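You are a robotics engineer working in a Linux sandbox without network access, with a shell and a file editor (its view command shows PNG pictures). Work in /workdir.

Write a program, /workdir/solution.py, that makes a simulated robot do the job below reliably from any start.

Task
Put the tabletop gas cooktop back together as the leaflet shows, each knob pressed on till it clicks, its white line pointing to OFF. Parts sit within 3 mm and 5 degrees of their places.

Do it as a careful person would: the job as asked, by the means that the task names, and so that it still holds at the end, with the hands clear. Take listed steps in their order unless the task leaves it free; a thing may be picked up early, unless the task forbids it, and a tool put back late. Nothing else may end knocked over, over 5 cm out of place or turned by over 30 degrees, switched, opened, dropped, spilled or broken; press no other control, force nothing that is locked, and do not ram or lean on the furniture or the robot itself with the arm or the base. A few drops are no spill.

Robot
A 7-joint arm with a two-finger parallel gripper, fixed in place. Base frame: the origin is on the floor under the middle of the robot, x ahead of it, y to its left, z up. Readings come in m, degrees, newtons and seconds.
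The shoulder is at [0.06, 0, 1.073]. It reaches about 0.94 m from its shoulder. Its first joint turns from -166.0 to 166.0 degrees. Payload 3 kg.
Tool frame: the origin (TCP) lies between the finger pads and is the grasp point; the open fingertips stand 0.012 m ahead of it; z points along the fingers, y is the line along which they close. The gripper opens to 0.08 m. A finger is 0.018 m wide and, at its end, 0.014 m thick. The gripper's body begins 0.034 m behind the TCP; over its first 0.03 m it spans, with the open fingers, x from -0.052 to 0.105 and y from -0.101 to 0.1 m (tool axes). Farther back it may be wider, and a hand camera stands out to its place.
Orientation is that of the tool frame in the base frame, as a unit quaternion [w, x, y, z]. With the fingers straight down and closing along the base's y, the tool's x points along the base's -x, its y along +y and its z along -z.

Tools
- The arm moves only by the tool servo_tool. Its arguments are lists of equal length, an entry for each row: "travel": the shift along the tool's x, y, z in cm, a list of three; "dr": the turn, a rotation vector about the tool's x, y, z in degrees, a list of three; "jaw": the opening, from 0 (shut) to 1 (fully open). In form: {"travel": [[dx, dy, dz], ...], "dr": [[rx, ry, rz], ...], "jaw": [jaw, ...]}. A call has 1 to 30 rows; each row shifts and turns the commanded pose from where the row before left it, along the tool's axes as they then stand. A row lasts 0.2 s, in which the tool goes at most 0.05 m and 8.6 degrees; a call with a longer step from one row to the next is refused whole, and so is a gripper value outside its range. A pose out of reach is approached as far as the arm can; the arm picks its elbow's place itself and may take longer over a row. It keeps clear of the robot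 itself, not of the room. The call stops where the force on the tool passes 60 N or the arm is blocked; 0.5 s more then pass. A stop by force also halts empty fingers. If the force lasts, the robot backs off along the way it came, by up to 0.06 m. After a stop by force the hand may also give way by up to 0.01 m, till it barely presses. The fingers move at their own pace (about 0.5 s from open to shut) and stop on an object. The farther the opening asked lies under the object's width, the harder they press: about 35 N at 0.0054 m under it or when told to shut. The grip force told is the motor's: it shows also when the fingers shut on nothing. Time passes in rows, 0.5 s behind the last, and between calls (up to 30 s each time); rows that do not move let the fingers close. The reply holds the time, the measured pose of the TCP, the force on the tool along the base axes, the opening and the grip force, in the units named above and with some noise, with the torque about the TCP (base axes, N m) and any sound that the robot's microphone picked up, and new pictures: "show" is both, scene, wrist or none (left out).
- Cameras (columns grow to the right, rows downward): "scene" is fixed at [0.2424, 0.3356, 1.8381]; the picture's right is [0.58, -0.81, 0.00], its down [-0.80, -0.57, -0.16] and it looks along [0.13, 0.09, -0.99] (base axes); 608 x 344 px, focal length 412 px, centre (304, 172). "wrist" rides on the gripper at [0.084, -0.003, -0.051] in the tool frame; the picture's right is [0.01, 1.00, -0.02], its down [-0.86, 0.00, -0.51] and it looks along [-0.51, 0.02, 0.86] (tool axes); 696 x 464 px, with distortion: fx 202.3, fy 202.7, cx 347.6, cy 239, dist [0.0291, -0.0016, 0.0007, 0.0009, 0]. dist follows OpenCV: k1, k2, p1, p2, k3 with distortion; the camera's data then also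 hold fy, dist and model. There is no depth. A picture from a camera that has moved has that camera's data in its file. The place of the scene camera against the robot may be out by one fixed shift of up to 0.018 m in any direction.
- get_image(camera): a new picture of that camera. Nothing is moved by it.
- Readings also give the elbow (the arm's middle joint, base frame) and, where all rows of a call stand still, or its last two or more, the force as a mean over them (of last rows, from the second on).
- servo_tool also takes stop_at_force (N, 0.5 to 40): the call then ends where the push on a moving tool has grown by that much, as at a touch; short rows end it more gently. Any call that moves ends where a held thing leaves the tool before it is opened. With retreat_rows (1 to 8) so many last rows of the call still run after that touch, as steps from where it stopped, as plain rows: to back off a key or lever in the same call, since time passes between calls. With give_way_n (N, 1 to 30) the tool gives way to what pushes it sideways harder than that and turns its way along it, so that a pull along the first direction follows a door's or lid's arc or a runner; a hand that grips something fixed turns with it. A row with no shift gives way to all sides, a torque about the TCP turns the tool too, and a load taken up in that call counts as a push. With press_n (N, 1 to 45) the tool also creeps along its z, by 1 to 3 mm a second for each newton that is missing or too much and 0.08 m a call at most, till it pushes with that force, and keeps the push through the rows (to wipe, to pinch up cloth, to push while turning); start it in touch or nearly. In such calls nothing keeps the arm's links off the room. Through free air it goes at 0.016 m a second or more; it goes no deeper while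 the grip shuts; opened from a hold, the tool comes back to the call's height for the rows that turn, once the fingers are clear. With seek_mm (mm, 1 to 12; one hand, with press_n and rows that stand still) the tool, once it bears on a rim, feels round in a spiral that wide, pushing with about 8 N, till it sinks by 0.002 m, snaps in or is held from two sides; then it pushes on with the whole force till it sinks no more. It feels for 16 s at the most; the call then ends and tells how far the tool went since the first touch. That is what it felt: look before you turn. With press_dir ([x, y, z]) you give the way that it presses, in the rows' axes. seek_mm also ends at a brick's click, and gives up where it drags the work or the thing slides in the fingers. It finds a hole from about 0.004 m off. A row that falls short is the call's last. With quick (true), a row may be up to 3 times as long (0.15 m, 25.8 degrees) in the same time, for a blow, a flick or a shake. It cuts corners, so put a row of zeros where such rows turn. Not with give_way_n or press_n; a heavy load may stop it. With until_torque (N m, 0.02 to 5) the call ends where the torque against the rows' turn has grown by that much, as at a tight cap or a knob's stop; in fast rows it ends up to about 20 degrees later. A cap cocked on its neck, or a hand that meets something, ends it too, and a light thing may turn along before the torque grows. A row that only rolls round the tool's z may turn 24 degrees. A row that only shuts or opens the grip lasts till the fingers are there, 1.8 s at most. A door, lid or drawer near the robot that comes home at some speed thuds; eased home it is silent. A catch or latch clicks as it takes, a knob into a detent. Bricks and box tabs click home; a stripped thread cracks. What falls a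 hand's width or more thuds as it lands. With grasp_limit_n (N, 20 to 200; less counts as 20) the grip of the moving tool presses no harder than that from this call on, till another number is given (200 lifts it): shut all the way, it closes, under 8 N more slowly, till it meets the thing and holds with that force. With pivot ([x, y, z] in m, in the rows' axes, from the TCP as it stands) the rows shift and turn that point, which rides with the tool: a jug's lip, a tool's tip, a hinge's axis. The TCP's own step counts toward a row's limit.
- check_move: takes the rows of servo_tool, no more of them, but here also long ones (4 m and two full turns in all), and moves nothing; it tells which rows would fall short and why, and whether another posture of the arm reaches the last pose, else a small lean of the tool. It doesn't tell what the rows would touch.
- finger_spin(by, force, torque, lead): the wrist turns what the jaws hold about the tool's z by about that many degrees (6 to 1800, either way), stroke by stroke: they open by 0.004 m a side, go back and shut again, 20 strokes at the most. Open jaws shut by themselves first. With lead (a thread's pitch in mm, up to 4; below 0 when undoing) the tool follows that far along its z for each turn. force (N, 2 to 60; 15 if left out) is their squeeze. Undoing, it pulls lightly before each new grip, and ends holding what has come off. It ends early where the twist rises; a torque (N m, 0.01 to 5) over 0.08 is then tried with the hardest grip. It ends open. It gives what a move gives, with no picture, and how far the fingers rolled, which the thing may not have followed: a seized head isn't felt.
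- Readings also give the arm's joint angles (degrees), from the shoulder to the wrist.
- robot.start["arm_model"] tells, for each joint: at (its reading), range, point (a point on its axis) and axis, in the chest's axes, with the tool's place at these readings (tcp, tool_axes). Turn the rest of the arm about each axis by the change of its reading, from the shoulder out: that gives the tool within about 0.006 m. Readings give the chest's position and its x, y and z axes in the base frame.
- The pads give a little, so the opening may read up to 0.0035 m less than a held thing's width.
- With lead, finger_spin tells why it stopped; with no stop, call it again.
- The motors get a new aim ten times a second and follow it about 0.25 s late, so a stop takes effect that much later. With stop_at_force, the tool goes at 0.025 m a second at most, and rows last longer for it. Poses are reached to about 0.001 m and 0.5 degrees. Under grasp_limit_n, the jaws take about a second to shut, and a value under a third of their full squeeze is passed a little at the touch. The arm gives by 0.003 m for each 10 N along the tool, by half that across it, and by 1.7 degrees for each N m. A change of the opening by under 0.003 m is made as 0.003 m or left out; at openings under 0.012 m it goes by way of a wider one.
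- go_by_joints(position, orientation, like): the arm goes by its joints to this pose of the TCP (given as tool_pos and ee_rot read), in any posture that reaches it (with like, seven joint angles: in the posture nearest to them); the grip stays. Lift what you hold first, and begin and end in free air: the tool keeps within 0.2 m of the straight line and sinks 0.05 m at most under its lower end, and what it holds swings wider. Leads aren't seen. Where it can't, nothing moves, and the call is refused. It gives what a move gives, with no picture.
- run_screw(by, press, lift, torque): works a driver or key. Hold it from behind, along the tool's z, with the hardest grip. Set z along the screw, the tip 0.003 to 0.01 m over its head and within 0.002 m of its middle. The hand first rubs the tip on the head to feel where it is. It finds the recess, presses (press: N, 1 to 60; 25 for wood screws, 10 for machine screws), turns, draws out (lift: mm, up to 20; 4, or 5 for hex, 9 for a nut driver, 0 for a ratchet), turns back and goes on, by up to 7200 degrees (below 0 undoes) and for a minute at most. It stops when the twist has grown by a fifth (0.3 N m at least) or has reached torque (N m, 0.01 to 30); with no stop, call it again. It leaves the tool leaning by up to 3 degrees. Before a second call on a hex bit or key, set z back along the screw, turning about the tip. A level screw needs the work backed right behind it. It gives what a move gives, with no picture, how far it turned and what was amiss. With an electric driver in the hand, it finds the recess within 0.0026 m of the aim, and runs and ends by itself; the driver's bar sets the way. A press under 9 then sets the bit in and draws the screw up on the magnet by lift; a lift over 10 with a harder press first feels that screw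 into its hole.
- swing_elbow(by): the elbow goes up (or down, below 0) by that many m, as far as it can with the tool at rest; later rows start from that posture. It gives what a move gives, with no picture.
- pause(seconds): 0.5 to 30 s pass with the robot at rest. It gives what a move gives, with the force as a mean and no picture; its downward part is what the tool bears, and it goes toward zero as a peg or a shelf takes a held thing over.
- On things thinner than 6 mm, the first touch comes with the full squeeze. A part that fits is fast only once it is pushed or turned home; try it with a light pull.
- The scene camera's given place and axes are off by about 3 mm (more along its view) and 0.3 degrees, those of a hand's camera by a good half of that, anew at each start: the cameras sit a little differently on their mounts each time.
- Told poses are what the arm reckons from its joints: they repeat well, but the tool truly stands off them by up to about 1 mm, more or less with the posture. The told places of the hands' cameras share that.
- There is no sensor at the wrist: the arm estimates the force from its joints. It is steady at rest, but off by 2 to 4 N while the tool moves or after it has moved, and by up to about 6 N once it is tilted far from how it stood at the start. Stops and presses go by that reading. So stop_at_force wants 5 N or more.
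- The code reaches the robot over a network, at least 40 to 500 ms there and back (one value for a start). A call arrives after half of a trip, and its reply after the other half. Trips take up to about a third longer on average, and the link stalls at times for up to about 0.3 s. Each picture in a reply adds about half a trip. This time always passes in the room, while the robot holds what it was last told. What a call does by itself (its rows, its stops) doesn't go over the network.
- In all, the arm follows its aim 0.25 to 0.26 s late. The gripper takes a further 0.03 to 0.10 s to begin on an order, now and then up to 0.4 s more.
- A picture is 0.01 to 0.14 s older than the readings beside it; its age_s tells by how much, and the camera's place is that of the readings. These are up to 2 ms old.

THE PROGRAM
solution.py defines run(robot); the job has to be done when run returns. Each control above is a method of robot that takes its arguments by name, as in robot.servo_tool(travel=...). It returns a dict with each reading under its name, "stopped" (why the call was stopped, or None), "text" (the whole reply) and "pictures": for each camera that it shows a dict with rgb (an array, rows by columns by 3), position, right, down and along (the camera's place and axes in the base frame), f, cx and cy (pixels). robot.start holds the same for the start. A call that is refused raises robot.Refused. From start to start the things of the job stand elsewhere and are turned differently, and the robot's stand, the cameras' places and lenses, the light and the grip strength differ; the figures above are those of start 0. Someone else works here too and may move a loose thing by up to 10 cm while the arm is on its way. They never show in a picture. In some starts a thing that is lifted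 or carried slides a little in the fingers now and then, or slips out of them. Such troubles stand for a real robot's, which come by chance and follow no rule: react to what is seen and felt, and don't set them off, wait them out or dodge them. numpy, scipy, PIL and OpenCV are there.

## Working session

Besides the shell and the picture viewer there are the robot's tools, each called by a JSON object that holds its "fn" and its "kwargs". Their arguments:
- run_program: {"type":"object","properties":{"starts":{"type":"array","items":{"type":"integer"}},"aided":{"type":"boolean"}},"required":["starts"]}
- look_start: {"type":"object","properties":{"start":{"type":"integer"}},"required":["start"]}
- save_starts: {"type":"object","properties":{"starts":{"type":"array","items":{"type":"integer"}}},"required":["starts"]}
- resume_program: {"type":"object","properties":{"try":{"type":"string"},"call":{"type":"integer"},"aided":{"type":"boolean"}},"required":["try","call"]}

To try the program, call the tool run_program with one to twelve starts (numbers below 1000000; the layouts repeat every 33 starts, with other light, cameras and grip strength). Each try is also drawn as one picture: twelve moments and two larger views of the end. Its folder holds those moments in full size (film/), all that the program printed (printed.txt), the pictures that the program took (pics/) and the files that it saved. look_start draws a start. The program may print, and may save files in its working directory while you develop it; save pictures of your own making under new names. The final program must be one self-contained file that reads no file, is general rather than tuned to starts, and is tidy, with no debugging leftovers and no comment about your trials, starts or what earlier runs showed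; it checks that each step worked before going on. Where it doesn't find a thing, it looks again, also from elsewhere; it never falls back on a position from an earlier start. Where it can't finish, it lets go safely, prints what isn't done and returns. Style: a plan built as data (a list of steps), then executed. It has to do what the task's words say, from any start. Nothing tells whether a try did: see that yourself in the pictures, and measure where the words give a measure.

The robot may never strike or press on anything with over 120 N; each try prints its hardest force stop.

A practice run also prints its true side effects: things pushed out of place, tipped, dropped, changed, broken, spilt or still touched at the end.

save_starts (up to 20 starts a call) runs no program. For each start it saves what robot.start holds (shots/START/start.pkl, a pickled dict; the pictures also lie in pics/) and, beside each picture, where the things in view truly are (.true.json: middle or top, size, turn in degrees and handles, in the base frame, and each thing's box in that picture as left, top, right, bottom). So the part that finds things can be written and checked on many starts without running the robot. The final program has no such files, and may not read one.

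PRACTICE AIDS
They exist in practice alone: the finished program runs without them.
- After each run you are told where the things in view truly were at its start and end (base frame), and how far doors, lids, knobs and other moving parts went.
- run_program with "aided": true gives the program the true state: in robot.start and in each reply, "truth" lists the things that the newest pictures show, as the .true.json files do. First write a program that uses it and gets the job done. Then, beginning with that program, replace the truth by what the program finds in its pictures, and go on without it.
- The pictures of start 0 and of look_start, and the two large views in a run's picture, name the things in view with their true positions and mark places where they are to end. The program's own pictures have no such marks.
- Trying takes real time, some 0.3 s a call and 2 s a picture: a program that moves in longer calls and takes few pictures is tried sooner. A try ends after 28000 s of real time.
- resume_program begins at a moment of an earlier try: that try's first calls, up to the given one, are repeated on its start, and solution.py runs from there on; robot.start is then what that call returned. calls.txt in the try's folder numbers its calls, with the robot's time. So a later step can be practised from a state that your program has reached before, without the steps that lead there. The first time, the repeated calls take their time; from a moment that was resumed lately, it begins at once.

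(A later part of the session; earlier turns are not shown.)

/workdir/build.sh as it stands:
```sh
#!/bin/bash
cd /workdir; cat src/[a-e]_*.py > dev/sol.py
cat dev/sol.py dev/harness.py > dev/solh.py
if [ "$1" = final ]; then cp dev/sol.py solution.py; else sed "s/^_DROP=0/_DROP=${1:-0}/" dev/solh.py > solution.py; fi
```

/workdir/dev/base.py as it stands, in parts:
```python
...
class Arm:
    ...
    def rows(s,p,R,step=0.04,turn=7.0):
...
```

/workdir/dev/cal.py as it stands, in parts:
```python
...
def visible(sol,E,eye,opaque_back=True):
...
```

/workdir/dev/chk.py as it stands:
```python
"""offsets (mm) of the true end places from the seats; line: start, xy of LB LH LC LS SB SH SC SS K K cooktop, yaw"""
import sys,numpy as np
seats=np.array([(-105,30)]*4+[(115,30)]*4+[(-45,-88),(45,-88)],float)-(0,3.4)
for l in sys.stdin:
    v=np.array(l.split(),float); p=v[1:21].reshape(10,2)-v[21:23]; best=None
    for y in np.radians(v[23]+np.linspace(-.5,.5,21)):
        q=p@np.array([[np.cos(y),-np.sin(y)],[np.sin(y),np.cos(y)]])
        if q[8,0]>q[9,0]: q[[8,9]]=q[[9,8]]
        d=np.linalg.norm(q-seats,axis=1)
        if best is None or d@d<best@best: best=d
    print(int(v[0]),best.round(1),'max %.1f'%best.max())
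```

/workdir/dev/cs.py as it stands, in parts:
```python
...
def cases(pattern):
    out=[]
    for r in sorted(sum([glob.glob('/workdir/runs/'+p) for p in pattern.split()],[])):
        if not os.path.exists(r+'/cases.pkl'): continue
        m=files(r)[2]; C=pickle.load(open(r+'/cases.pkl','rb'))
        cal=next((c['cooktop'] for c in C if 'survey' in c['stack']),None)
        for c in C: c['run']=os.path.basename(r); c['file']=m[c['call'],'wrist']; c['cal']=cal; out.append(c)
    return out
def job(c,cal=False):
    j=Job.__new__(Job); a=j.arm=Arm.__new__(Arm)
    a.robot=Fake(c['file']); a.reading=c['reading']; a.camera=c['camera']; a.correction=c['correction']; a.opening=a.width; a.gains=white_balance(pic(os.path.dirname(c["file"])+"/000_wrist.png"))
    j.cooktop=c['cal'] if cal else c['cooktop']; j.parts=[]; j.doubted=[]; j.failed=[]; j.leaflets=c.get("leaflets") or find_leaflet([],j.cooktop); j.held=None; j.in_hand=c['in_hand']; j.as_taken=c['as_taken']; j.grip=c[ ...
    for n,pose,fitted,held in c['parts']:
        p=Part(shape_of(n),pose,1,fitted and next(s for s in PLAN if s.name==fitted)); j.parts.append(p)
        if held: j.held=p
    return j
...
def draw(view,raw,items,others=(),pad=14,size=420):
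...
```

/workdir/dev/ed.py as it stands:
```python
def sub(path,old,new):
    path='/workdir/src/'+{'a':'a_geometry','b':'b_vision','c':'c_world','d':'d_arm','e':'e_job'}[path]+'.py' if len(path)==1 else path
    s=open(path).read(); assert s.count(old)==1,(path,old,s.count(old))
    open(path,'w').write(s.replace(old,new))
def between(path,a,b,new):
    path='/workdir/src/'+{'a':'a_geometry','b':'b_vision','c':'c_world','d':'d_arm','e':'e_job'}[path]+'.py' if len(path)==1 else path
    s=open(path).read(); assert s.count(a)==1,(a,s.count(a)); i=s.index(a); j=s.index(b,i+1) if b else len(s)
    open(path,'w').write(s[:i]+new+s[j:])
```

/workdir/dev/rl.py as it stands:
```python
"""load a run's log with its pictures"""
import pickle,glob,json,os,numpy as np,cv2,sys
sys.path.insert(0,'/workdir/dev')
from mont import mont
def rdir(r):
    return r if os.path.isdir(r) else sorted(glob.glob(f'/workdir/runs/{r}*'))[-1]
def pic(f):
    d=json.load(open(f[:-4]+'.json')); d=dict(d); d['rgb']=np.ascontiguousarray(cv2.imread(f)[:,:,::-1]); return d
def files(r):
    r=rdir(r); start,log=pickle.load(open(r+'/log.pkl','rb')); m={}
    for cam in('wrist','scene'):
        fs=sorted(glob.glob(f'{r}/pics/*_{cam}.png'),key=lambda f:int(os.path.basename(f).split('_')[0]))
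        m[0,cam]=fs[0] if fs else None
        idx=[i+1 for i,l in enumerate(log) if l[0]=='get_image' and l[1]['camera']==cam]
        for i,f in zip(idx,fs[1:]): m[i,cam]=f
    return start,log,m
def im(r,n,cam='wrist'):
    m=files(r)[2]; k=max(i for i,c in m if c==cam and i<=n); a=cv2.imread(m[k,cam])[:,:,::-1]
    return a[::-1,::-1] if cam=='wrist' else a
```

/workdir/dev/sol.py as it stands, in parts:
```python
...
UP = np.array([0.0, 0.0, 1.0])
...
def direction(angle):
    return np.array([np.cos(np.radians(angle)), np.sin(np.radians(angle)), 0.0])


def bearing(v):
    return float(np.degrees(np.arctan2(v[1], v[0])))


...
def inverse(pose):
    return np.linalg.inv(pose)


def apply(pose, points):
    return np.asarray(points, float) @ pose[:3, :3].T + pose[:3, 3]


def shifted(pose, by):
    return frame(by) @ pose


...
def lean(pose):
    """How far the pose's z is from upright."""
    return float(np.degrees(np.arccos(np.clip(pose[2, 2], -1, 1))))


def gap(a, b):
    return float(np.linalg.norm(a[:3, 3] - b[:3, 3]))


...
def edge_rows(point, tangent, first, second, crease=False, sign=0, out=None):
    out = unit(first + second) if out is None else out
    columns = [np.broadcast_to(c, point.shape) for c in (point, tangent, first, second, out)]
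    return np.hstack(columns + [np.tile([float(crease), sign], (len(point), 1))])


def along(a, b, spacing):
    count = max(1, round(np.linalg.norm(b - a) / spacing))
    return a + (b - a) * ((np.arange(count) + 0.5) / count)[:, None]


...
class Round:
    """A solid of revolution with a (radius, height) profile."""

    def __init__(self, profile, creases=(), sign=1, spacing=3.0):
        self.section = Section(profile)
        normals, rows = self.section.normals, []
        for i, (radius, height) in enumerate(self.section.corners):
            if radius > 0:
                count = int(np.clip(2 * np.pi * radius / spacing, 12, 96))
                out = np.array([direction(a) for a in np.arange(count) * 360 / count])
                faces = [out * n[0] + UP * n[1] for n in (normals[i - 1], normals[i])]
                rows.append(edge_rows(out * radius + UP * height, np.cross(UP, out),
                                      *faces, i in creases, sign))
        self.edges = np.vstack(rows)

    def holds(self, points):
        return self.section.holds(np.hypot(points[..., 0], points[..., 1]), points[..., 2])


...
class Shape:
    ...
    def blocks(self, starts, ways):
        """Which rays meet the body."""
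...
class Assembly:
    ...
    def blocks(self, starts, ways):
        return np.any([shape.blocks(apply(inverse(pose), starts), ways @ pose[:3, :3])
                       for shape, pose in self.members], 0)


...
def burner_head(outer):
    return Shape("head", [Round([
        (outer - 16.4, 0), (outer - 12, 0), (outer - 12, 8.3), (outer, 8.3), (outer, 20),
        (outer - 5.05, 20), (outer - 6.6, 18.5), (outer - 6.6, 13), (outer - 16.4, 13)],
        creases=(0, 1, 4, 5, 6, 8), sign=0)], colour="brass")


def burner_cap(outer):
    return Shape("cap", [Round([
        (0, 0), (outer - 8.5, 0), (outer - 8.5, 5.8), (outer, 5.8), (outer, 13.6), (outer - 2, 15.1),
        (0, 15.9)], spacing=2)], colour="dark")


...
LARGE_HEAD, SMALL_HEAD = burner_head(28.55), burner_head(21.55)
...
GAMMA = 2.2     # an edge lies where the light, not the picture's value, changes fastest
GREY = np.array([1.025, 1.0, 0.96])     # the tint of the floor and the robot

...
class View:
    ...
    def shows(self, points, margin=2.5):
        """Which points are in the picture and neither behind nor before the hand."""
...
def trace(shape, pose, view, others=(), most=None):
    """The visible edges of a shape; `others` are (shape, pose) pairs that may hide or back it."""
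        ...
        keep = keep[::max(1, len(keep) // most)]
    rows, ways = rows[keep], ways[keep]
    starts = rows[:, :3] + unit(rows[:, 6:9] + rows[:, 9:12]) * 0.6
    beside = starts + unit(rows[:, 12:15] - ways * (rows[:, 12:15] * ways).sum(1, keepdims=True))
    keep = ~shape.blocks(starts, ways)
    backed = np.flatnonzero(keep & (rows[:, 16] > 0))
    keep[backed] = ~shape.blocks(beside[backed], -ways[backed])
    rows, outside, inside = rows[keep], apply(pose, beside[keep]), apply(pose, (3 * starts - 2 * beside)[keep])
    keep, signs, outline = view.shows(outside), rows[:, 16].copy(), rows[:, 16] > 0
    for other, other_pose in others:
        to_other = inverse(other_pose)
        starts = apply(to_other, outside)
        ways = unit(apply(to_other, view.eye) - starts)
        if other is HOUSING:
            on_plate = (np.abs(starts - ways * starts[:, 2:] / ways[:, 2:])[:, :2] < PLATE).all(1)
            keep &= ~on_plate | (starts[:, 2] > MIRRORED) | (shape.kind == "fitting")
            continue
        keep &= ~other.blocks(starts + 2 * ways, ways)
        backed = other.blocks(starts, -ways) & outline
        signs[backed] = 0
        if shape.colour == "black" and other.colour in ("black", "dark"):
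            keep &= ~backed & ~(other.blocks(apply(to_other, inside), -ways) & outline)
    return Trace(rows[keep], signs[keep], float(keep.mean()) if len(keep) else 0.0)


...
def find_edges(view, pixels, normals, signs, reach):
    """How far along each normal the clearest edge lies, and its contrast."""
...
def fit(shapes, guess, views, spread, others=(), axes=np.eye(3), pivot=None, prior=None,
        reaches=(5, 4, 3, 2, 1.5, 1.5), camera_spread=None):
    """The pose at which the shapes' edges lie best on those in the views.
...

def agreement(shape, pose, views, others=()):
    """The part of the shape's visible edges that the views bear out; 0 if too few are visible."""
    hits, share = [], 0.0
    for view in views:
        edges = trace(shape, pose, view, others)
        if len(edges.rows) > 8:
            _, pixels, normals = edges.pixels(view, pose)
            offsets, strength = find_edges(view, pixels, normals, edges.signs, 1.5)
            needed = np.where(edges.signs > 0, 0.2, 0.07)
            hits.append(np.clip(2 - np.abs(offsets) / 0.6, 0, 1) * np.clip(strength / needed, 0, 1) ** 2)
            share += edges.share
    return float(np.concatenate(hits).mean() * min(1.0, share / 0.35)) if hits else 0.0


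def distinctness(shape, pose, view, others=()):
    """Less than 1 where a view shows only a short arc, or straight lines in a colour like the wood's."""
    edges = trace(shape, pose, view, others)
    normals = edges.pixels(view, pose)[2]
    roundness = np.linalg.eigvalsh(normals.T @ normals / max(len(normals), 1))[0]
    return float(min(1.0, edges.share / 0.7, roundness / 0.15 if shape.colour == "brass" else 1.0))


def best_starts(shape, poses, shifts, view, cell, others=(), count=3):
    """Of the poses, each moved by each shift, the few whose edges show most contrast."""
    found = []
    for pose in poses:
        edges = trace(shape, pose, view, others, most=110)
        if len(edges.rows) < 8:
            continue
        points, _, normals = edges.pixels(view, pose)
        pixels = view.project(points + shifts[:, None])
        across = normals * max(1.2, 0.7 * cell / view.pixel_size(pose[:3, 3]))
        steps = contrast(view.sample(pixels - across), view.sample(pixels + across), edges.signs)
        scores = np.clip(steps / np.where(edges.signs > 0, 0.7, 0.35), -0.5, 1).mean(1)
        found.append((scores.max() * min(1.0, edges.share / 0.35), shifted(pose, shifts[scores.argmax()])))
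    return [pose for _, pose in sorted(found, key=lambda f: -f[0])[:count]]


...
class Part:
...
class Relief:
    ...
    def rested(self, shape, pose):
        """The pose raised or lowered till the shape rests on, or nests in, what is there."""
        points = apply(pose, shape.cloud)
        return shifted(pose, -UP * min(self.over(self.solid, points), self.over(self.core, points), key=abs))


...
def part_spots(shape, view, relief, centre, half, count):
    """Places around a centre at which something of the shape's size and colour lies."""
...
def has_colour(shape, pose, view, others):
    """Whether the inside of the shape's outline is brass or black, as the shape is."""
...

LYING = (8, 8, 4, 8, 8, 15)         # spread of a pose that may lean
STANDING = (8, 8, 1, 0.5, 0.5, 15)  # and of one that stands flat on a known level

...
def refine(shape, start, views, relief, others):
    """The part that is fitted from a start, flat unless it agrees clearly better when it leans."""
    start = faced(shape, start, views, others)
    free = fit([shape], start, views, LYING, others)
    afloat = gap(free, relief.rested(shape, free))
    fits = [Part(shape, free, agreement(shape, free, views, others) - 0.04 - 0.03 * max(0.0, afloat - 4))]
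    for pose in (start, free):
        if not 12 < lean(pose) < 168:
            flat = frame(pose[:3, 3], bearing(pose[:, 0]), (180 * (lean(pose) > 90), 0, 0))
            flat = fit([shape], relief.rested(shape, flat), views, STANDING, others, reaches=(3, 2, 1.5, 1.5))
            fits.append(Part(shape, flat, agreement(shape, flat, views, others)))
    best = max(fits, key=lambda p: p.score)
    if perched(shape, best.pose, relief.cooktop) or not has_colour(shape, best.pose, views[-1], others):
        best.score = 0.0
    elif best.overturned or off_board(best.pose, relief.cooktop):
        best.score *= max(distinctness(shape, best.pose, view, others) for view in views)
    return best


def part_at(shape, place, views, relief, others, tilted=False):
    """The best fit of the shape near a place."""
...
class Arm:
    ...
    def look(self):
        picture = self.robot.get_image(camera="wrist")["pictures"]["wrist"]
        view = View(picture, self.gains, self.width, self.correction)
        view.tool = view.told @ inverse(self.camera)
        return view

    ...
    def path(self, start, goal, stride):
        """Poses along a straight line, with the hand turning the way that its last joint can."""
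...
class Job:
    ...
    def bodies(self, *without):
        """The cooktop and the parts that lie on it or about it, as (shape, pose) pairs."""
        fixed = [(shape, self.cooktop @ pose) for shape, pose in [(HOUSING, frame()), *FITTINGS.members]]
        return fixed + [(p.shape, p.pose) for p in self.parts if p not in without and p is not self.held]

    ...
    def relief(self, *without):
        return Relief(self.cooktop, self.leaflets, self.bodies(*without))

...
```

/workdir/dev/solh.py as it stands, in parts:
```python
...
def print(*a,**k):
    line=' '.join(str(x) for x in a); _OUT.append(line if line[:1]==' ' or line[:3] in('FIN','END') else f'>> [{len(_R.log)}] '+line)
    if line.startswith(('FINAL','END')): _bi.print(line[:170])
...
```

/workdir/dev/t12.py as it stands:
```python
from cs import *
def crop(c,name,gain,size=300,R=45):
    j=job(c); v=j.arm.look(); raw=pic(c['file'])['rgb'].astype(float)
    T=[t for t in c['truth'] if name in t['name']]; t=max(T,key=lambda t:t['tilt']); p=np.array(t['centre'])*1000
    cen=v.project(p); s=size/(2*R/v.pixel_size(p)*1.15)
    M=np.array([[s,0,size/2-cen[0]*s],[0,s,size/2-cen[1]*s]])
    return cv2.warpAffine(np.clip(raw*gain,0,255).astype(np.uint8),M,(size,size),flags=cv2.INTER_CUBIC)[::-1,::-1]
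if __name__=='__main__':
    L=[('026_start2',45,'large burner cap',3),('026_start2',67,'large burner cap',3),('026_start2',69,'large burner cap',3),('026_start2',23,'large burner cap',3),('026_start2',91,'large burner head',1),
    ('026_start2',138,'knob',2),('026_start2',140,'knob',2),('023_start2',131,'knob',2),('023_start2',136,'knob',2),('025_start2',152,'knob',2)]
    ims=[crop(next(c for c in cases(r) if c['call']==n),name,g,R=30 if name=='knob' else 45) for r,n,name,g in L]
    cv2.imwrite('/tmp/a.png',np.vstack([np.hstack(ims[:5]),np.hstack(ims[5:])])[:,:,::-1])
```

```bash
cd /workdir && grep -c DROP runs/045*/trace.txt; awk '/DROP small burner head/,0' runs/045_start285/trace.txt | grep -E "head|>>|choose" | cut -c1-150 | head -50; echo "276 371 631 370 632 370 632 372 632 556 514 555 514 555 513 556 515 358 501 434 452 445 554 -32" | python dev/chk.py;  grep -E "calibrate|lower|aim|DROP" runs/045_start276/trace.txt | cut -c1-150
```

```text
runs/045_start144/trace.txt:5
runs/045_start182/trace.txt:6
runs/045_start243/trace.txt:5
runs/045_start270/trace.txt:3
runs/045_start276/trace.txt:3
runs/045_start285/trace.txt:3
      [137] !!DROP small burner head 2/10 [('[   7. -148.  -30.]', 90)]
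>> [137] small burner head: the arm was stopped: injected drop
  [141 t=218 cpu=0.4] measure small burner head False 0.73 at [ 17.1 -99.6   0. ] yaw -126 lean 0.3 ERR [45.2 19.9 39.6] tilt 0.3/90
  [143 t=222 cpu=0.4] measure small burner head True 0.61 at [-97.7  13.2  59.1] yaw 44 lean 147.4 ERR [ 75.8 182.1  80.2] tilt 147.4/90
  [145 t=226 cpu=0.6] measure small burner head False 0.61 at [-97.7  13.2  59.1] yaw 44 lean 147.4 ERR [ 75.8 182.1  80.2] tilt 147.4/90
  [147 t=230 cpu=0.4] measure small burner head True 0.60 at [-104.4   30.2   49.5] yaw 56 lean 173.9 ERR [ 80.9 193.1  69.1] tilt 173.9/90
  [149 t=234 cpu=0.7] measure small burner head False 0.60 at [-104.4   30.2   49.5] yaw 56 lean 173.9 ERR [ 80.9 193.1  69.1] tilt 173.9/90
>> [149] small burner head: it isn't where it was seen
      small burner head 0.73 at [-102.6   40.2   32.1] yaw 60 lean 35.3 ERR [ 93.2 203.5  69.8] tilt 35.3/90
  [157 t=267 cpu=0.4] measure small burner head False 0.73 at [-102.6   40.2   32.1] yaw 60 lean 35.3 ERR [ 93.2 203.5  69.8] tilt 35.3/90
>> [157] small burner head: it isn't where it was seen
      small burner head 0.52 at [  -2.8 -150.5  -31.1] yaw 8 lean 87.5 ERR [-1.6 -0.9 -1.1] tilt 87.4/90
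  [165 t=302 cpu=0.4] measure small burner head False 0.52 at [  -2.8 -150.5  -31.1] yaw 8 lean 87.5 ERR [-1.6 -0.9 -1.1] tilt 87.4/90
>> [165] small burner head: it isn't where it was seen
      small burner head 0.64 at [-111.5   57.8   13.7] yaw 51 lean 29.6 ERR [103.7 219.1  52. ] tilt 29.6/90
  [174 t=333 cpu=0.4] measure small burner head False 0.64 at [-111.5   57.8   13.7] yaw 51 lean 29.6 ERR [103.7 219.1  52. ] tilt 29.6/90
  [176 t=342 cpu=0.4] measure small burner head True 0.61 at [-95.3  22.2  48.6] yaw 59 lean 138.9 ERR [ 81.9 188.3  70.6] tilt 138.9/90
  [178 t=345 cpu=0.6] measure small burner head True 0.54 at [-91.8  20.9  56.1] yaw 58 lean 146.3 ERR [ 83.7 183.2  77.3] tilt 146.3/90
  [178 t=345 cpu=0.1] choose_grasp w=43 cost 34.2 fits=False at [ 3.9 -6.   6.2] twist 194 tilt 30 slack 14
  [180 t=349 cpu=0.8] measure small burner head False 0.54 at [-91.8  20.9  56.1] yaw 58 lean 146.3 ERR [ 83.7 183.2  77.3] tilt 146.3/90
>> [180] small burner head: it has been moved
  [182 t=355 cpu=0.4] measure small burner head True 0.64 at [-91.8  21.1  54.9] yaw 57 lean 146.5 ERR [ 84.2 183.2  76.1] tilt 146.5/90
  [184 t=359 cpu=0.6] measure small burner head True 0.58 at [-97.7  33.2  45.1] yaw 57 lean 176.3 ERR [ 87.4 190.4  64.7] tilt 176.3/90
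  [184 t=359 cpu=0.2] choose_grasp w=43 cost 46.0 fits=False at [-1.1  1.9  3.7] twist 190 tilt 48 slack 219
  [186 t=364 cpu=0.9] measure small burner head False 0.58 at [-97.7  33.2  45.1] yaw 57 lean 176.3 ERR [ 87.4 190.4  64.7] tilt 176.3/90
>> [186] small burner head: it has been moved
  [189 t=372 cpu=0.4] measure small burner head True 0.59 at [-94.2  24.   49.1] yaw 56 lean 165.0 ERR [ 82.6 184.6  69. ] tilt 165.0/90
  [191 t=375 cpu=0.6] measure small burner head True 0.52 at [-90.5  22.8  56.4] yaw 52 lean 147.9 ERR [ 85.1 183.3  77.5] tilt 147.9/90
  [191 t=375 cpu=0.1] choose_grasp w=43 cost 38.9 fits=False at [ 1.9 -6.6  6. ] twist 23 tilt 30 slack 18
  [194 t=380 cpu=0.8] measure small burner head False 0.52 at [-90.5  22.8  56.4] yaw 52 lean 147.9 ERR [ 85.1 183.3  77.5] tilt 147.9/90
>> [194] small burner head: it has been moved
      small burner head 0.61 at [-93.4  70.8  42.7] yaw 53 lean 150.0 ERR [116.5 206.5  63.5] tilt 150.0/90
  [202 t=411 cpu=0.4] measure small burner head False 0.61 at [-93.4  70.8  42.7] yaw 53 lean 150.0 ERR [116.5 206.5  63.5] tilt 150.0/90
  [204 t=418 cpu=0.4] measure small burner head True 0.60 at [-100.9   16.4   54.3] yaw 56 lean 150.9 ERR [ 73.  188.   75.1] tilt 150.9/90
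  [206 t=422 cpu=0.6] measure small burner head True 0.59 at [-90.7  24.4  57.9] yaw 65 lean 150.3 ERR [ 81.5 183.1  78.8] tilt 150.3/90
  [206 t=422 cpu=0.2] choose_grasp w=43 cost 42.0 fits=False at [-2.2 -0.6  3.7] twist -67 tilt 31 slack 209
  [208 t=427 cpu=1.0] measure small burner head False 0.59 at [-90.7  24.4  57.9] yaw 65 lean 150.3 ERR [ 81.5 183.1  78.8] tilt 150.3/90
>> [208] small burner head: it has been moved
  [210 t=431 cpu=0.4] measure small burner head True 0.59 at [-100.9   20.9   46.7] yaw 65 lean 179.9 ERR [ 76.1 185.7  66.3] tilt 179.9/90
  [212 t=435 cpu=0.6] measure small burner head True 0.55 at [-101.1   30.9   53.8] yaw 65 lean 170.5 ERR [ 82.6 191.1  73.5] tilt 170.5/90
  [212 t=435 cpu=0.2] choose_grasp w=43 cost 42.0 fits=False at [-1.6  1.6  3.7] twist 2 tilt 41 slack 220
  [214 t=439 cpu=0.8] measure small burner head False 0.55 at [-101.1   30.9   53.8] yaw 65 lean 170.5 ERR [ 82.6 191.1  73.5] tilt 170.5/90
>> [214] small burner head: it has been moved
  [217 t=444 cpu=0.4] measure small burner head True 0.58 at [-102.7   25.3   42.9] yaw 65 lean 174.2 ERR [ 77.6 189.8  62.5] tilt 174.2/90
  [219 t=448 cpu=0.7] measure small burner head False 0.58 at [-102.7   25.3   42.9] yaw 65 lean 174.2 ERR [ 77.6 189.8  62.5] tilt 174.2/90
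>> [219] small burner head: it isn't where it was seen
      small burner head 0.74 at [-106.9   66.9   12.2] yaw 50 lean 35.6 ERR [114.1 221.4  49.9] tilt 35.6/90
  [227 t=484 cpu=0.5] measure small burner head False 0.74 at [-106.9   66.9   12.2] yaw 50 lean 35.6 ERR [114.1 221.4  49.9] tilt 35.6/90
  [229 t=492 cpu=0.4] measure small burner head True 0.54 at [-105.8   26.3   34.6] yaw 57 lean 33.8 ERR [ 77.8 187.2  72.4] tilt 33.8/90
  [231 t=496 cpu=0.7] measure small burner head True 0.54 at [-97.8  21.8  49.7] yaw 56 lean 168.1 ERR [ 79.8 185.4  69.5] tilt 168.1/90
276 [1.9 1.1 1.1 1.5 0.7 1.4 2.1 0.5 0.1 0.8] max 2.1
  [14 t=28 cpu=0.5] calibrate [443.8 549.  796.1] -32.75 cam [-0.6  0.6  2.2] [-1.9 -0.4  1.3]/10deg
      [34] !!DROP large drip bowl 5/10 [('[-204.  -47.    8.]', 0)]
  [53 t=90 cpu=0.0] aim goal [-0. -0.] off [ 0.   0.2 20.4] twist -1 slack 107
  [57 t=96 cpu=0.0] lower True [0.7 0.  0.7] [0.7 0.  0.7] [-0.   0.   0.8]
  [77 t=119 cpu=0.0] aim goal [-0.4  1.1] off [-0.3 -1.1 20.3] twist 0 slack 94
  [79 t=123 cpu=0.0] lower True [-0.2  0.1  0.7]
      [97] !!DROP large burner head 2/14 [('[  20. -150.  -41.]', 0)]
  [116 t=172 cpu=0.0] aim goal [-0.1  0. ] off [ 0.   0.5 14.4] twist -6 slack 103
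  [118 t=176 cpu=0.0] lower True [-0.3  0.1  0.8]
  [138 t=199 cpu=0.0] aim goal [-0.4  0.3] off [ 0.3 -0.1 15. ] twist 11 slack 93
  [141 t=203 cpu=0.0] lower True [0.1 1.1 1.1] [-0.2 -0.1  0.8]
      [159] !!DROP large burner cap 3/8 [('[-138. -101.    7.]', 0)]
  [177 t=245 cpu=0.0] aim goal [-0.3  0.1] off [ 0.6 -0.7 12. ] twist 24 slack 103
  [180 t=248 cpu=0.0] lower True [ 0.5 -0.3  0.8] [-0.3  0.2  0.7]
  [201 t=273 cpu=0.0] aim goal [-0.  0.] off [-0.6  0.6 12. ] twist -4 slack 95
  [203 t=276 cpu=0.0] lower True [-0.3  0.3  0.8]
  [224 t=300 cpu=0.0] aim goal [1.4 0.7] off [-2.1  0.6 22.9] twist -54 slack 126
  [226 t=305 cpu=0.0] lower True [ 0.  -0.2  0.4]
  [248 t=331 cpu=0.0] aim goal [0.1 0.8] off [-0.7 -1.4 22.6] twist -35 slack 148
  [250 t=335 cpu=0.0] lower True [-0.6  0.   0.6]
  [292 t=395 cpu=0.0] aim goal [-0.  0.] off [-0.1 -0.8 17.6] twist 178 slack 223
  [326 t=444 cpu=0.0] aim goal [-0.  0.] off [ 1.   1.1 17.6] twist 187 slack 219
```

```bash
cd /workdir/dev && cat > /tmp/t.py <<'E'
import sys; sys.path.insert(0,'/workdir/dev')
from cs import *
C=[c for c in cases('045_start285') if c['call']>137]
c0=next(c for c in C if c['call']==165); T=next(p for n,p,f,h in c0['parts'] if n=='small burner head')
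ims=[]
for c in C:
    if not('survey' in c['stack'] or c['call'] in(141,165)): continue
    j=job(c); j.parts=[p for p in j.parts if p.shape is not SMALL_HEAD]; v=j.arm.look(); B=j.bodies()
    t=trace(SMALL_HEAD,T,v,B)
    if t.share<0.2 or gap(v.camera,T)>420: continue
    f=fit([SMALL_HEAD],T,[v],LYING,B)
    sp=part_spots(SMALL_HEAD,v,j.relief(),apply(j.cooktop,(0,-20,0)),(210,250),8)
    print(c['call'],round(t.share,2),round(agreement(SMALL_HEAD,f,[v],B),2),round(distinctness(SMALL_HEAD,f,v,B),2),has_colour(SMALL_HEAD,f,v,B),round(refine(SMALL_HEAD,T,[v],j.relief(),B).score,2),[apply(inverse(j.cooktop),s)[:2].round().astype(int).tolist() for s in sp])
    ims.append(draw(v,pic(c['file'])['rgb'],[(SMALL_HEAD,f,(255,0,0))],B,pad=30,size=340))
ims=ims[:8]; ims+=[ims[0]*0]*(-len(ims)%4)
cv2.imwrite('/tmp/a.png',np.vstack([np.hstack(ims[i:i+4]) for i in range(0,len(ims),4)])[:,:,::-1])
E
python /tmp/t.py; cat t14.py
```

```text
141 1.0 0.68 0.35 True 0.08 [[6, -147], [-137, 133], [-94, 71], [-142, -124], [208, -9], [156, 38], [-207, -54], [198, 123]]
153 1.0 0.57 0.18 True 0.2 [[-107, 58], [8, -144], [-132, 33], [-144, 121], [88, -2], [-209, -39], [123, 123], [-177, 118]]
161 1.0 0.57 0.88 True 0.37 [[11, -144], [-119, 53], [-99, 58], [-232, 218], [-112, 121], [231, 198], [-99, 6], [151, 48]]
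165 1.0 0.81 0.15 True 0.11 [[-132, 73], [3, -147], [203, -42], [-99, 31], [-139, 138], [-124, 33], [-187, 141], [-152, 191]]
170 1.0 0.8 0.25 True 0.2 [[-107, 68], [-102, 38], [-142, 153], [-134, 131], [6, -142], [-134, -122], [123, 148], [-157, -122]]
198 1.0 0.79 0.12 True 0.08 [[-102, 58], [-132, 36], [8, -144], [-132, 121], [153, 23], [-94, 8], [81, 8], [116, -12]]
223 1.0 0.51 0.4 True 0.13 [[-107, 58], [8, -144], [-132, 33], [-144, 121], [231, 203], [88, -2], [-232, 211], [126, 123]]
from t12 import *
import time
for r,n,S_ in (('032_start70',146,LARGE_CAP),('032_start80',254,SMALL_CAP),('032_start80',256,SMALL_CAP),('032_start76',177,SMALL_HEAD),('032_start76',179,SMALL_HEAD),('031_start72',102,LARGE_HEAD),('031_start72',104,LARGE_HEAD),('031_start72',186,LARGE_HEAD),('031_start72',188,LARGE_HEAD),('031_start70',84,LARGE_HEAD),('031_start70',331,KNOB),('031_start67',162,LARGE_CAP)):
    c=next(c for c in cases(r) if c['call']==n); j=job(c); v=j.arm.look()
    part=min((p for p in j.parts if p.shape is S_),key=lambda p:gap(p.pose,j.cooktop)); j.parts.remove(part); old=list(j.parts)
    t=max((t for t in c['truth'] if t['name']==name_of(S_)),key=lambda t:t['tilt']); tp=np.array(t['centre'])*1000; t0=time.time()
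    j.search([(v,part.pose[:3,3])],(130,130))
    print(r,n,'true',apply(inverse(j.cooktop),tp).round(),t['tilt'],[(apply(inverse(j.cooktop)@p.pose,S_.middle).round(),round(lean(p.pose)),round(p.score,2)) for p in j.parts if p not in old],round(time.time()-t0))
```

View /tmp/a.png

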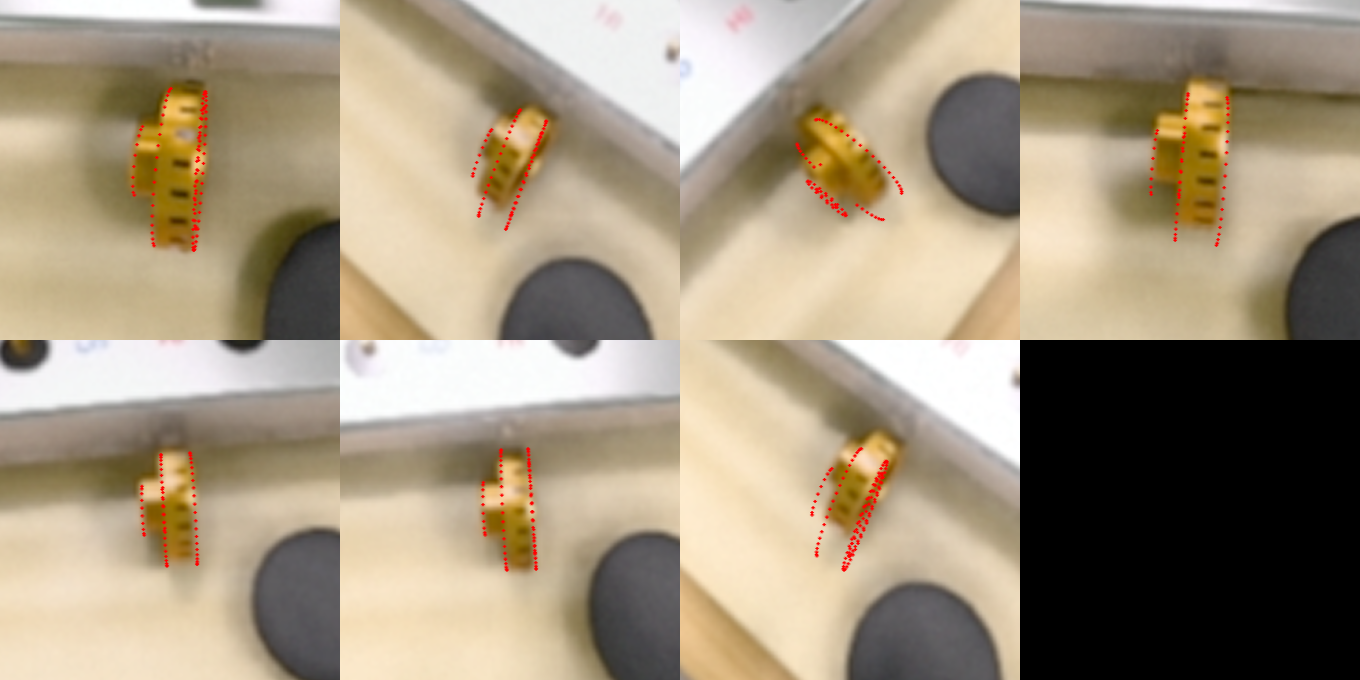

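```bash
cd /workdir && cp -r src dev/src_v6 && cd dev && (python t14.py > /tmp/t14_old.txt 2>&1; tail -12 /tmp/t14_old.txt) && cat t12.py | head -20 && cat t18.py
```

```text
032_start70 146 true [-19. -80.  12.] 12 [(array([-19., -81.,  12.]), 10, 0.71)] 6
032_start80 254 true [-97. -67.  21.] 90 [(array([-104.,   -1.,   57.]), 9, 0.66)] 4
032_start80 256 true [-97. -67.  21.] 90 [(array([-96., -68.,  21.]), 91, 0.83)] 1
032_start76 177 true [121. -40.  13.] 19 [(array([121., -44.,  21.]), 156, 0.79)] 6
032_start76 179 true [121. -40.  13.] 19 [(array([121., -41.,  13.]), 19, 0.74)] 6
031_start72 102 true [ -90. -162.  -41.] 180 [(array([ -90., -162.,  -38.]), 180, 0.79)] 2
031_start72 104 true [ -90. -162.  -41.] 180 [(array([ -90., -162.,  -39.]), 180, 0.76)] 2
031_start72 186 true [ -90. -162.  -41.] 180 [(array([ -90., -162.,  -40.]), 180, 0.8)] 2
031_start72 188 true [ -90. -162.  -41.] 180 [(array([ -90., -162.,  -39.]), 180, 0.76)] 2
031_start70 84 true [-128. -180.  -39.] 180 [(array([-128., -181.,  -39.]), 180, 0.83)] 0
031_start70 331 true [-34. -91.  21.] 47 [(array([-34., -91.,  20.]), 48, 0.78)] 22
031_start67 162 true [-49. -32.  13.] 17 [(array([-49., -33.,  13.]), 17, 0.74)] 6
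from cs import *
def crop(c,name,gain,size=300,R=45):
    j=job(c); v=j.arm.look(); raw=pic(c['file'])['rgb'].astype(float)
    T=[t for t in c['truth'] if name in t['name']]; t=max(T,key=lambda t:t['tilt']); p=np.array(t['centre'])*1000
    cen=v.project(p); s=size/(2*R/v.pixel_size(p)*1.15)
    M=np.array([[s,0,size/2-cen[0]*s],[0,s,size/2-cen[1]*s]])
    return cv2.warpAffine(np.clip(raw*gain,0,255).astype(np.uint8),M,(size,size),flags=cv2.INTER_CUBIC)[::-1,::-1]
if __name__=='__main__':
    L=[('026_start2',45,'large burner cap',3),('026_start2',67,'large burner cap',3),('026_start2',69,'large burner cap',3),('026_start2',23,'large burner cap',3),('026_start2',91,'large burner head',1),
    ('026_start2',138,'knob',2),('026_start2',140,'knob',2),('023_start2',131,'knob',2),('023_start2',136,'knob',2),('025_start2',152,'knob',2)]
    ims=[crop(next(c for c in cases(r) if c['call']==n),name,g,R=30 if name=='knob' else 45) for r,n,name,g in L]
    cv2.imwrite('/tmp/a.png',np.vstack([np.hstack(ims[:5]),np.hstack(ims[5:])])[:,:,::-1])
from t12 import *
import time
from multiprocessing import Pool
def one(r):
    C=cases(r); S_=[c for c in C if c['stack'][0]=='survey'][:3]
    if len(S_)<3: return r+' none'
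    nxt=next(c for c in C if c['call']>S_[-1]['call'])
    j=job(nxt); old=j.parts; j.parts=[]; views=[job(c).arm.look() for c in S_]
    views.sort(key=lambda v:apply(inverse(j.cooktop),v.eye)[0]); t=time.process_time()
    j.search([(v,apply(j.cooktop,(x*1.15,-20,0))) for v,x in zip(views,(-330,0,330))],(210,250))
    diff=[(name_of(p.shape),round(p.score,2),round(lean(p.pose)),(inverse(j.cooktop)@p.pose)[:3,3].round()) for p in j.parts if lean(p.pose)>30 or min([gap(p.pose,o.pose) for o in old if o.shape is p.shape],default=99)>8]
    return f"{r} {len(old)}->{len(j.parts)} min {min(p.score for p in j.parts):.2f} cpu {time.process_time()-t:.0f} {diff}"
if __name__=='__main__':
    R=[os.path.basename(p) for pat in sys.argv[1:] for p in sorted(glob.glob('/workdir/runs/'+pat))]
    with Pool(2) as P:
        for l in P.imap(one,R): print(l)
```

```bash
cd /workdir && cat > /tmp/e.py <<'E'
import sys; sys.path.insert(0,'/workdir/dev')
from ed import *
sub('a','''    """A solid of revolution with a (radius, height) profile."""

    def __init__(self, profile, creases=(), sign=1, spacing=3.0):''','''    """A solid of revolution with a (radius, height) profile; the sides in `walls` add to its outline."""

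    def __init__(self, profile, creases=(), walls=(), sign=1, spacing=3.0):''')
sub('a','''                                      *faces, i in creases, sign))
''','''                                      *faces, i in creases, sign))
        for i, angle in itertools.product(walls, range(0, 360, 10)):
            a, b = (direction(angle) * radius + UP * height for radius, height in profile[i:i + 2])
            rows.append(edge_rows(along(a, b, spacing), UP, direction(angle - 5), direction(angle + 5),
                                  sign=sign))
''')
sub('a','creases=(0, 1, 4, 5, 6, 8), sign=0)]','creases=(0, 1, 4, 5, 6, 8), walls=(1, 3), sign=0)]')
sub('a','(0, 15.9)], spacing=2)]','(0, 15.9)], walls=(1, 3), spacing=2)]')
sub('b','''        backed = other.blocks(starts, -ways) & outline
        signs[backed] = 0
        if shape.colour == "black" and other.colour in ("black", "dark"):
            keep &= ~backed & ~(other.blocks(apply(to_other, inside), -ways) & outline)
''','''        backed = other.blocks(starts, -ways)
        signs[backed & ~painted] = 0
        if (shape.colour, other.colour) in ALIKE:
            keep &= painted | ~(backed | other.blocks(apply(to_other, inside), -ways))
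''')
sub('b','keep, signs, outline = view.shows(outside), rows[:, 16].copy(), rows[:, 16] > 0','keep, signs, painted = view.shows(outside), rows[:, 16].copy(), rows[:, 16] < 0')
sub('b','''GREY = np''','''ALIKE = {("black", "black"), ("black", "dark"), ("brass", "brass")}     # the first is lost before the second
GREY = np''')
between('b','def agreement(','def best_starts(','''def borne_out(edges, pose, view):
    """How well, from 0 to 1, a view shows each of the traced edges, and their normals in it."""
    _, pixels, normals = edges.pixels(view, pose)
    offsets, strength = find_edges(view, pixels, normals, edges.signs, 1.5)
    needed = np.where(edges.signs > 0, 0.2, 0.07)
    return np.clip(2 - np.abs(offsets) / 0.6, 0, 1) * np.clip(strength / needed, 0, 1) ** 2, normals


def agreement(shape, pose, views, others=()):
    """The part of the shape's visible edges that the views bear out; 0 if too few are visible."""
    hits, share = [], 0.0
    for view in views:
        edges = trace(shape, pose, view, others)
        if len(edges.rows) > 8:
            hits.append(borne_out(edges, pose, view)[0])
            share += edges.share
    return float(np.concatenate(hits).mean() * min(1.0, share / 0.35)) if hits else 0.0


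def distinctness(shape, pose, view, others=()):
    """Less than 1 where a view shows only a short arc, or straight lines in a colour like the wood's."""
    edges = trace(shape, pose, view, others)
    if len(edges.rows) <= 8:
        return 0.0
    hits, normals = borne_out(edges, pose, view)
    roundness = np.linalg.eigvalsh(normals.T * hits @ normals)[0] / (hits.sum() + 1)
    return float(min(1.0, edges.share / 0.7, roundness / 0.15 if shape.colour == "brass" else 1.0))


''')
E
python /tmp/e.py && ./build.sh && cd dev && sed -i "s/for r,n,S_ in (('032_start70'/for r,n,S_ in (('045_start285',141,SMALL_HEAD),('045_start285',165,SMALL_HEAD),('045_start285',143,SMALL_HEAD),('045_start285',157,SMALL_HEAD),('045_start285',227,SMALL_HEAD),('032_start70'/" t14.py && python t14.py && python /tmp/t.py | cut -c1-40
```

```text
045_start285 141 true [   7. -148.  -30.] 90 [(array([  15., -149.,  -24.]), 85, 0.54)] 2
045_start285 165 true [   7. -148.  -30.] 90 [(array([   8., -145.,  -37.]), 92, 0.61)] 2
045_start285 143 true [   7. -148.  -30.] 90 [] 6
045_start285 157 true [   7. -148.  -30.] 90 [] 6
045_start285 227 true [   7. -148.  -30.] 90 [] 6
032_start70 146 true [-19. -80.  12.] 12 [(array([-19., -81.,  12.]), 10, 0.73)] 0
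032_start80 254 true [-97. -67.  21.] 90 [(array([-104.,   -1.,   57.]), 8, 0.62)] 4
032_start80 256 true [-97. -67.  21.] 90 [(array([-96., -68.,  22.]), 90, 0.79)] 5
032_start76 177 true [121. -40.  13.] 19 [(array([121., -44.,  21.]), 156, 0.78)] 6
032_start76 179 true [121. -40.  13.] 19 [(array([121., -41.,  13.]), 21, 0.76)] 6
031_start72 102 true [ -90. -162.  -41.] 180 [(array([ -91., -162.,  -38.]), 180, 0.78)] 2
031_start72 104 true [ -90. -162.  -41.] 180 [(array([ -90., -162.,  -39.]), 180, 0.74)] 2
031_start72 186 true [ -90. -162.  -41.] 180 [(array([ -90., -162.,  -40.]), 180, 0.78)] 2
031_start72 188 true [ -90. -162.  -41.] 180 [(array([ -90., -162.,  -39.]), 180, 0.72)] 2
031_start70 84 true [-128. -180.  -39.] 180 [(array([-128., -181.,  -39.]), 180, 0.85)] 2
031_start70 331 true [-34. -91.  21.] 47 [(array([-34., -91.,  20.]), 48, 0.78)] 21
031_start67 162 true [-49. -32.  13.] 17 [(array([-48., -33.,  12.]), 17, 0.74)] 6
141 1.0 0.6 0.67 True 0.03 [[6, -147], [
153 1.0 0.54 1.0 True 0.54 [[-107, 58], 
161 1.0 0.73 1.0 True 0.42 [[11, -144], 
165 1.0 0.81 1.0 True 0.58 [[-132, 73], 
170 1.0 0.87 1.0 True 0.74 [[-107, 68], 
198 1.0 0.74 0.96 True 0.49 [[-102, 58],
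223 1.0 0.49 0.68 True 0.26 [[-107, 58],
```

```bash
cd /workdir/dev && cat > /tmp/t.py <<'E'
import sys; sys.path.insert(0,'/workdir/dev')
from cs import *
C={c['call']:c for c in cases('045_start285')}
T=next(p for n,p,f,h in C[165]['parts'] if n=='small burner head'); H=SMALL_HEAD
j=job(C[165]); j.parts=[p for p in j.parts if p.shape is not H]; B=j.bodies(); R=j.relief()
K=(141,153,161,165,170,198,223); V={k:job(C[k]).arm.look() for k in K}
for _ in range(3): T=fit([H],T,list(V.values()),LYING,B)
d=lambda q:f"{apply(inverse(j.cooktop)@q,H.middle).round(1)} {lean(q):.0f} {bearing((inverse(j.cooktop)@q)[:,2]):.0f}"
print(d(T),gap(T,R.rested(H,T)))
ims=[]
for k,v in V.items():
    r=refine(H,T,[v],R,B); sp=min(part_spots(H,v,R,apply(j.cooktop,(0,-20,0)),(210,250),8),key=lambda s:np.linalg.norm(s-T[:3,3])); p=part_at(H,sp,[v],R,B,True)
    print(k,round(agreement(H,T,[v],B),2),'refine',round(r.score,2),d(r.pose),'part_at',round(p.score,2),d(p.pose))
    ims.append(draw(v,pic(C[k]['file'])['rgb'],[(H,T,(255,0,0)),(H,p.pose,(0,0,255))],B,pad=20,size=340))
ims+=[ims[0]*0]*(-len(ims)%4)
cv2.imwrite('/tmp/a.png',np.vstack([np.hstack(ims[i:i+4]) for i in range(0,len(ims),4)])[:,:,::-1])
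E
python /tmp/t.py
```

```text
[   8.3 -148.1  -29. ] 90 -2 0.5518817439447048
141 0.55 refine 0.21 [   6.4 -149.   -42.1] 91 -1 part_at 0.56 [  15.6 -148.3  -27.2] 86 179
153 0.64 refine 0.3 [   9.3 -145.7  -38.7] 97 -165 part_at 0.59 [   5.8 -142.1  -28. ] 85 -160
161 0.74 refine 0.67 [   8.2 -148.   -28. ] 91 -3 part_at 0.62 [   6.5 -149.2  -25.4] 78 6
165 0.73 refine 0.63 [   7.7 -145.1  -36.4] 92 -1 part_at 0.62 [   8.9 -147.4  -30.4] 88 -3
170 0.82 refine 0.73 [   8.3 -146.1  -35.8] 91 -2 part_at 0.78 [   8.3 -147.   -32.5] 90 -2
198 0.73 refine 0.59 [   8.8 -147.8  -37.7] 90 -3 part_at 0.55 [   9.3 -148.2  -36.3] 88 -3
223 0.64 refine 0.29 [   6.  -151.3  -35.9] 95 8 part_at 0.53 [   4.4 -136.6  -26.6] 78 97
```

View /tmp/a.png

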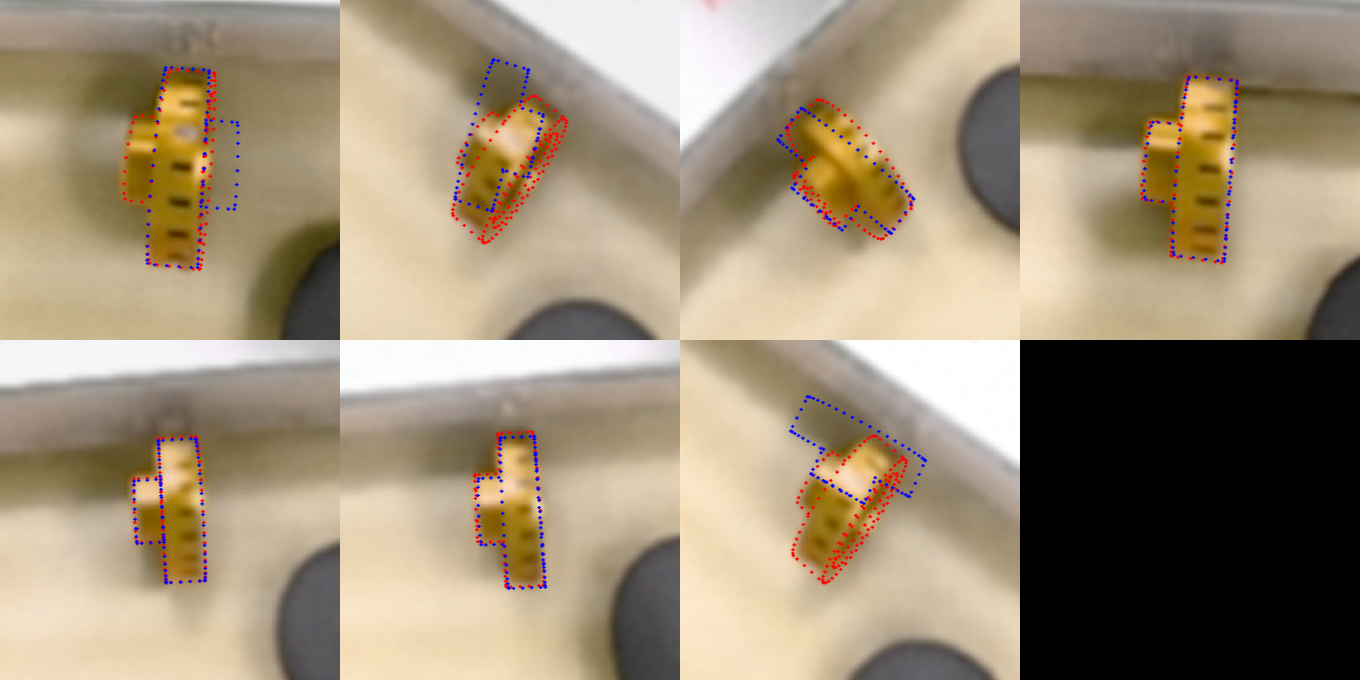

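```bash
cd /workdir && cat > /tmp/e.py <<'E'
import sys; sys.path.insert(0,'/workdir/dev')
from ed import *
sub('c','''    afloat = gap(free, relief.rested(shape, free))
    fits = [Part(shape, free, agreement(shape, free, views, others) - 0.04 - 0.03 * max(0.0, afloat - 4))]
''','''    leaning, rise = [free], (relief.rested(shape, free) - free)[2, 3]
    if 3 < abs(rise) < 20:
        sight = views[-1].eye - apply(free, shape.middle)
        leaning.append(fit([shape], shifted(free, sight * rise / sight[2]), views, RESTING, others,
                           reaches=(3, 2, 1.5, 1.5)))
    fits = [Part(shape, pose, agreement(shape, pose, views, others) - 0.04
                 - 0.03 * max(0.0, gap(pose, relief.rested(shape, pose)) - 4)) for pose in leaning]
''')
sub('c','''STANDING = (8, 8, 1, 0.5, 0.5, 15)  # and of one that stands flat on a known level''','''RESTING = (8, 8, 0.5, 8, 8, 15)     # of one that may lean on a known level
STANDING = (8, 8, 1, 0.5, 0.5, 15)  # and of one that stands flat on it''')
sub('c','# spread of a pose that may lean','# spread of a free pose')
E
python /tmp/e.py && ./build.sh && cd dev && export OMP_NUM_THREADS=1 OPENBLAS_NUM_THREADS=1 && (python /tmp/t.py > /tmp/o1 & python t14.py; wait; cat /tmp/o1); python t18.py '043*' '045*' '036*'
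```

```text
045_start285 141 true [   7. -148.  -30.] 90 [(array([  16., -148.,  -28.]), 87, 0.58)] 2
045_start285 165 true [   7. -148.  -30.] 90 [(array([   8., -148.,  -28.]), 90, 0.69)] 2
045_start285 143 true [   7. -148.  -30.] 90 [] 6
045_start285 157 true [   7. -148.  -30.] 90 [] 6
045_start285 227 true [   7. -148.  -30.] 90 [] 6
032_start70 146 true [-19. -80.  12.] 12 [(array([-19., -81.,  12.]), 10, 0.73)] 0
032_start80 254 true [-97. -67.  21.] 90 [(array([-104.,   -1.,   57.]), 8, 0.62)] 4
032_start80 256 true [-97. -67.  21.] 90 [(array([-96., -68.,  22.]), 90, 0.79)] 5
032_start76 177 true [121. -40.  13.] 19 [(array([121., -44.,  21.]), 156, 0.78)] 6
032_start76 179 true [121. -40.  13.] 19 [(array([121., -41.,  13.]), 21, 0.76)] 7
031_start72 102 true [ -90. -162.  -41.] 180 [(array([ -91., -162.,  -38.]), 180, 0.78)] 2
031_start72 104 true [ -90. -162.  -41.] 180 [(array([ -90., -162.,  -39.]), 180, 0.74)] 2
031_start72 186 true [ -90. -162.  -41.] 180 [(array([ -90., -162.,  -40.]), 180, 0.78)] 2
031_start72 188 true [ -90. -162.  -41.] 180 [(array([ -90., -162.,  -39.]), 180, 0.72)] 2
031_start70 84 true [-128. -180.  -39.] 180 [(array([-128., -181.,  -39.]), 180, 0.85)] 2
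031_start70 331 true [-34. -91.  21.] 47 [(array([-34., -91.,  20.]), 48, 0.78)] 22
031_start67 162 true [-49. -32.  13.] 17 [(array([-48., -33.,  12.]), 17, 0.74)] 7
[   8.3 -148.1  -29. ] 90 -2 0.5518817439447048
141 0.55 refine 0.55 [   7.1 -149.4  -28.3] 93 -0 part_at 0.56 [  15.6 -148.3  -27.2] 86 179
153 0.64 refine 0.53 [  10.4 -146.2  -27.4] 95 -161 part_at 0.7 [   7.4 -148.1  -26.4] 106 2
161 0.74 refine 0.67 [   8.2 -148.   -28. ] 91 -3 part_at 0.63 [   7.  -148.9  -28.6] 79 5
165 0.73 refine 0.71 [   8.3 -148.4  -28.2] 90 -2 part_at 0.66 [   8.6 -148.4  -28.2] 89 -3
170 0.82 refine 0.75 [   8.6 -148.8  -28.4] 89 -3 part_at 0.78 [   8.3 -147.   -32.5] 90 -2
198 0.73 refine 0.67 [   9.  -148.2  -28.5] 88 -3 part_at 0.55 [   9.2 -148.1  -28.5] 88 -4
223 0.64 refine 0.26 [   7.3 -153.1  -27.8] 98 9 part_at 0.75 [   7.6 -148.2  -26.4] 105 2
043_start105 10->10 min 0.71 cpu 10 []
043_start166 10->10 min 0.74 cpu 10 []
043_start205 10->10 min 0.78 cpu 11 []
043_start236 10->10 min 0.74 cpu 18 []
043_start237 10->10 min 0.67 cpu 14 []
043_start251 9->9 min 0.77 cpu 10 []
045_start144 10->10 min 0.75 cpu 10 []
045_start182 10->10 min 0.82 cpu 10 []
045_start243 10->10 min 0.69 cpu 17 []
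045_start270 10->10 min 0.73 cpu 9 []
045_start276 10->10 min 0.70 cpu 16 []
045_start285 10->10 min 0.72 cpu 13 []
036_start100 10->10 min 0.78 cpu 9 []
036_start102 10->10 min 0.74 cpu 9 []
036_start103 10->10 min 0.74 cpu 9 []
036_start105 none
036_start106 10->10 min 0.66 cpu 13 []
036_start107 10->10 min 0.61 cpu 13 []
036_start109 10->10 min 0.76 cpu 10 []
036_start99 10->10 min 0.75 cpu 10 []
```

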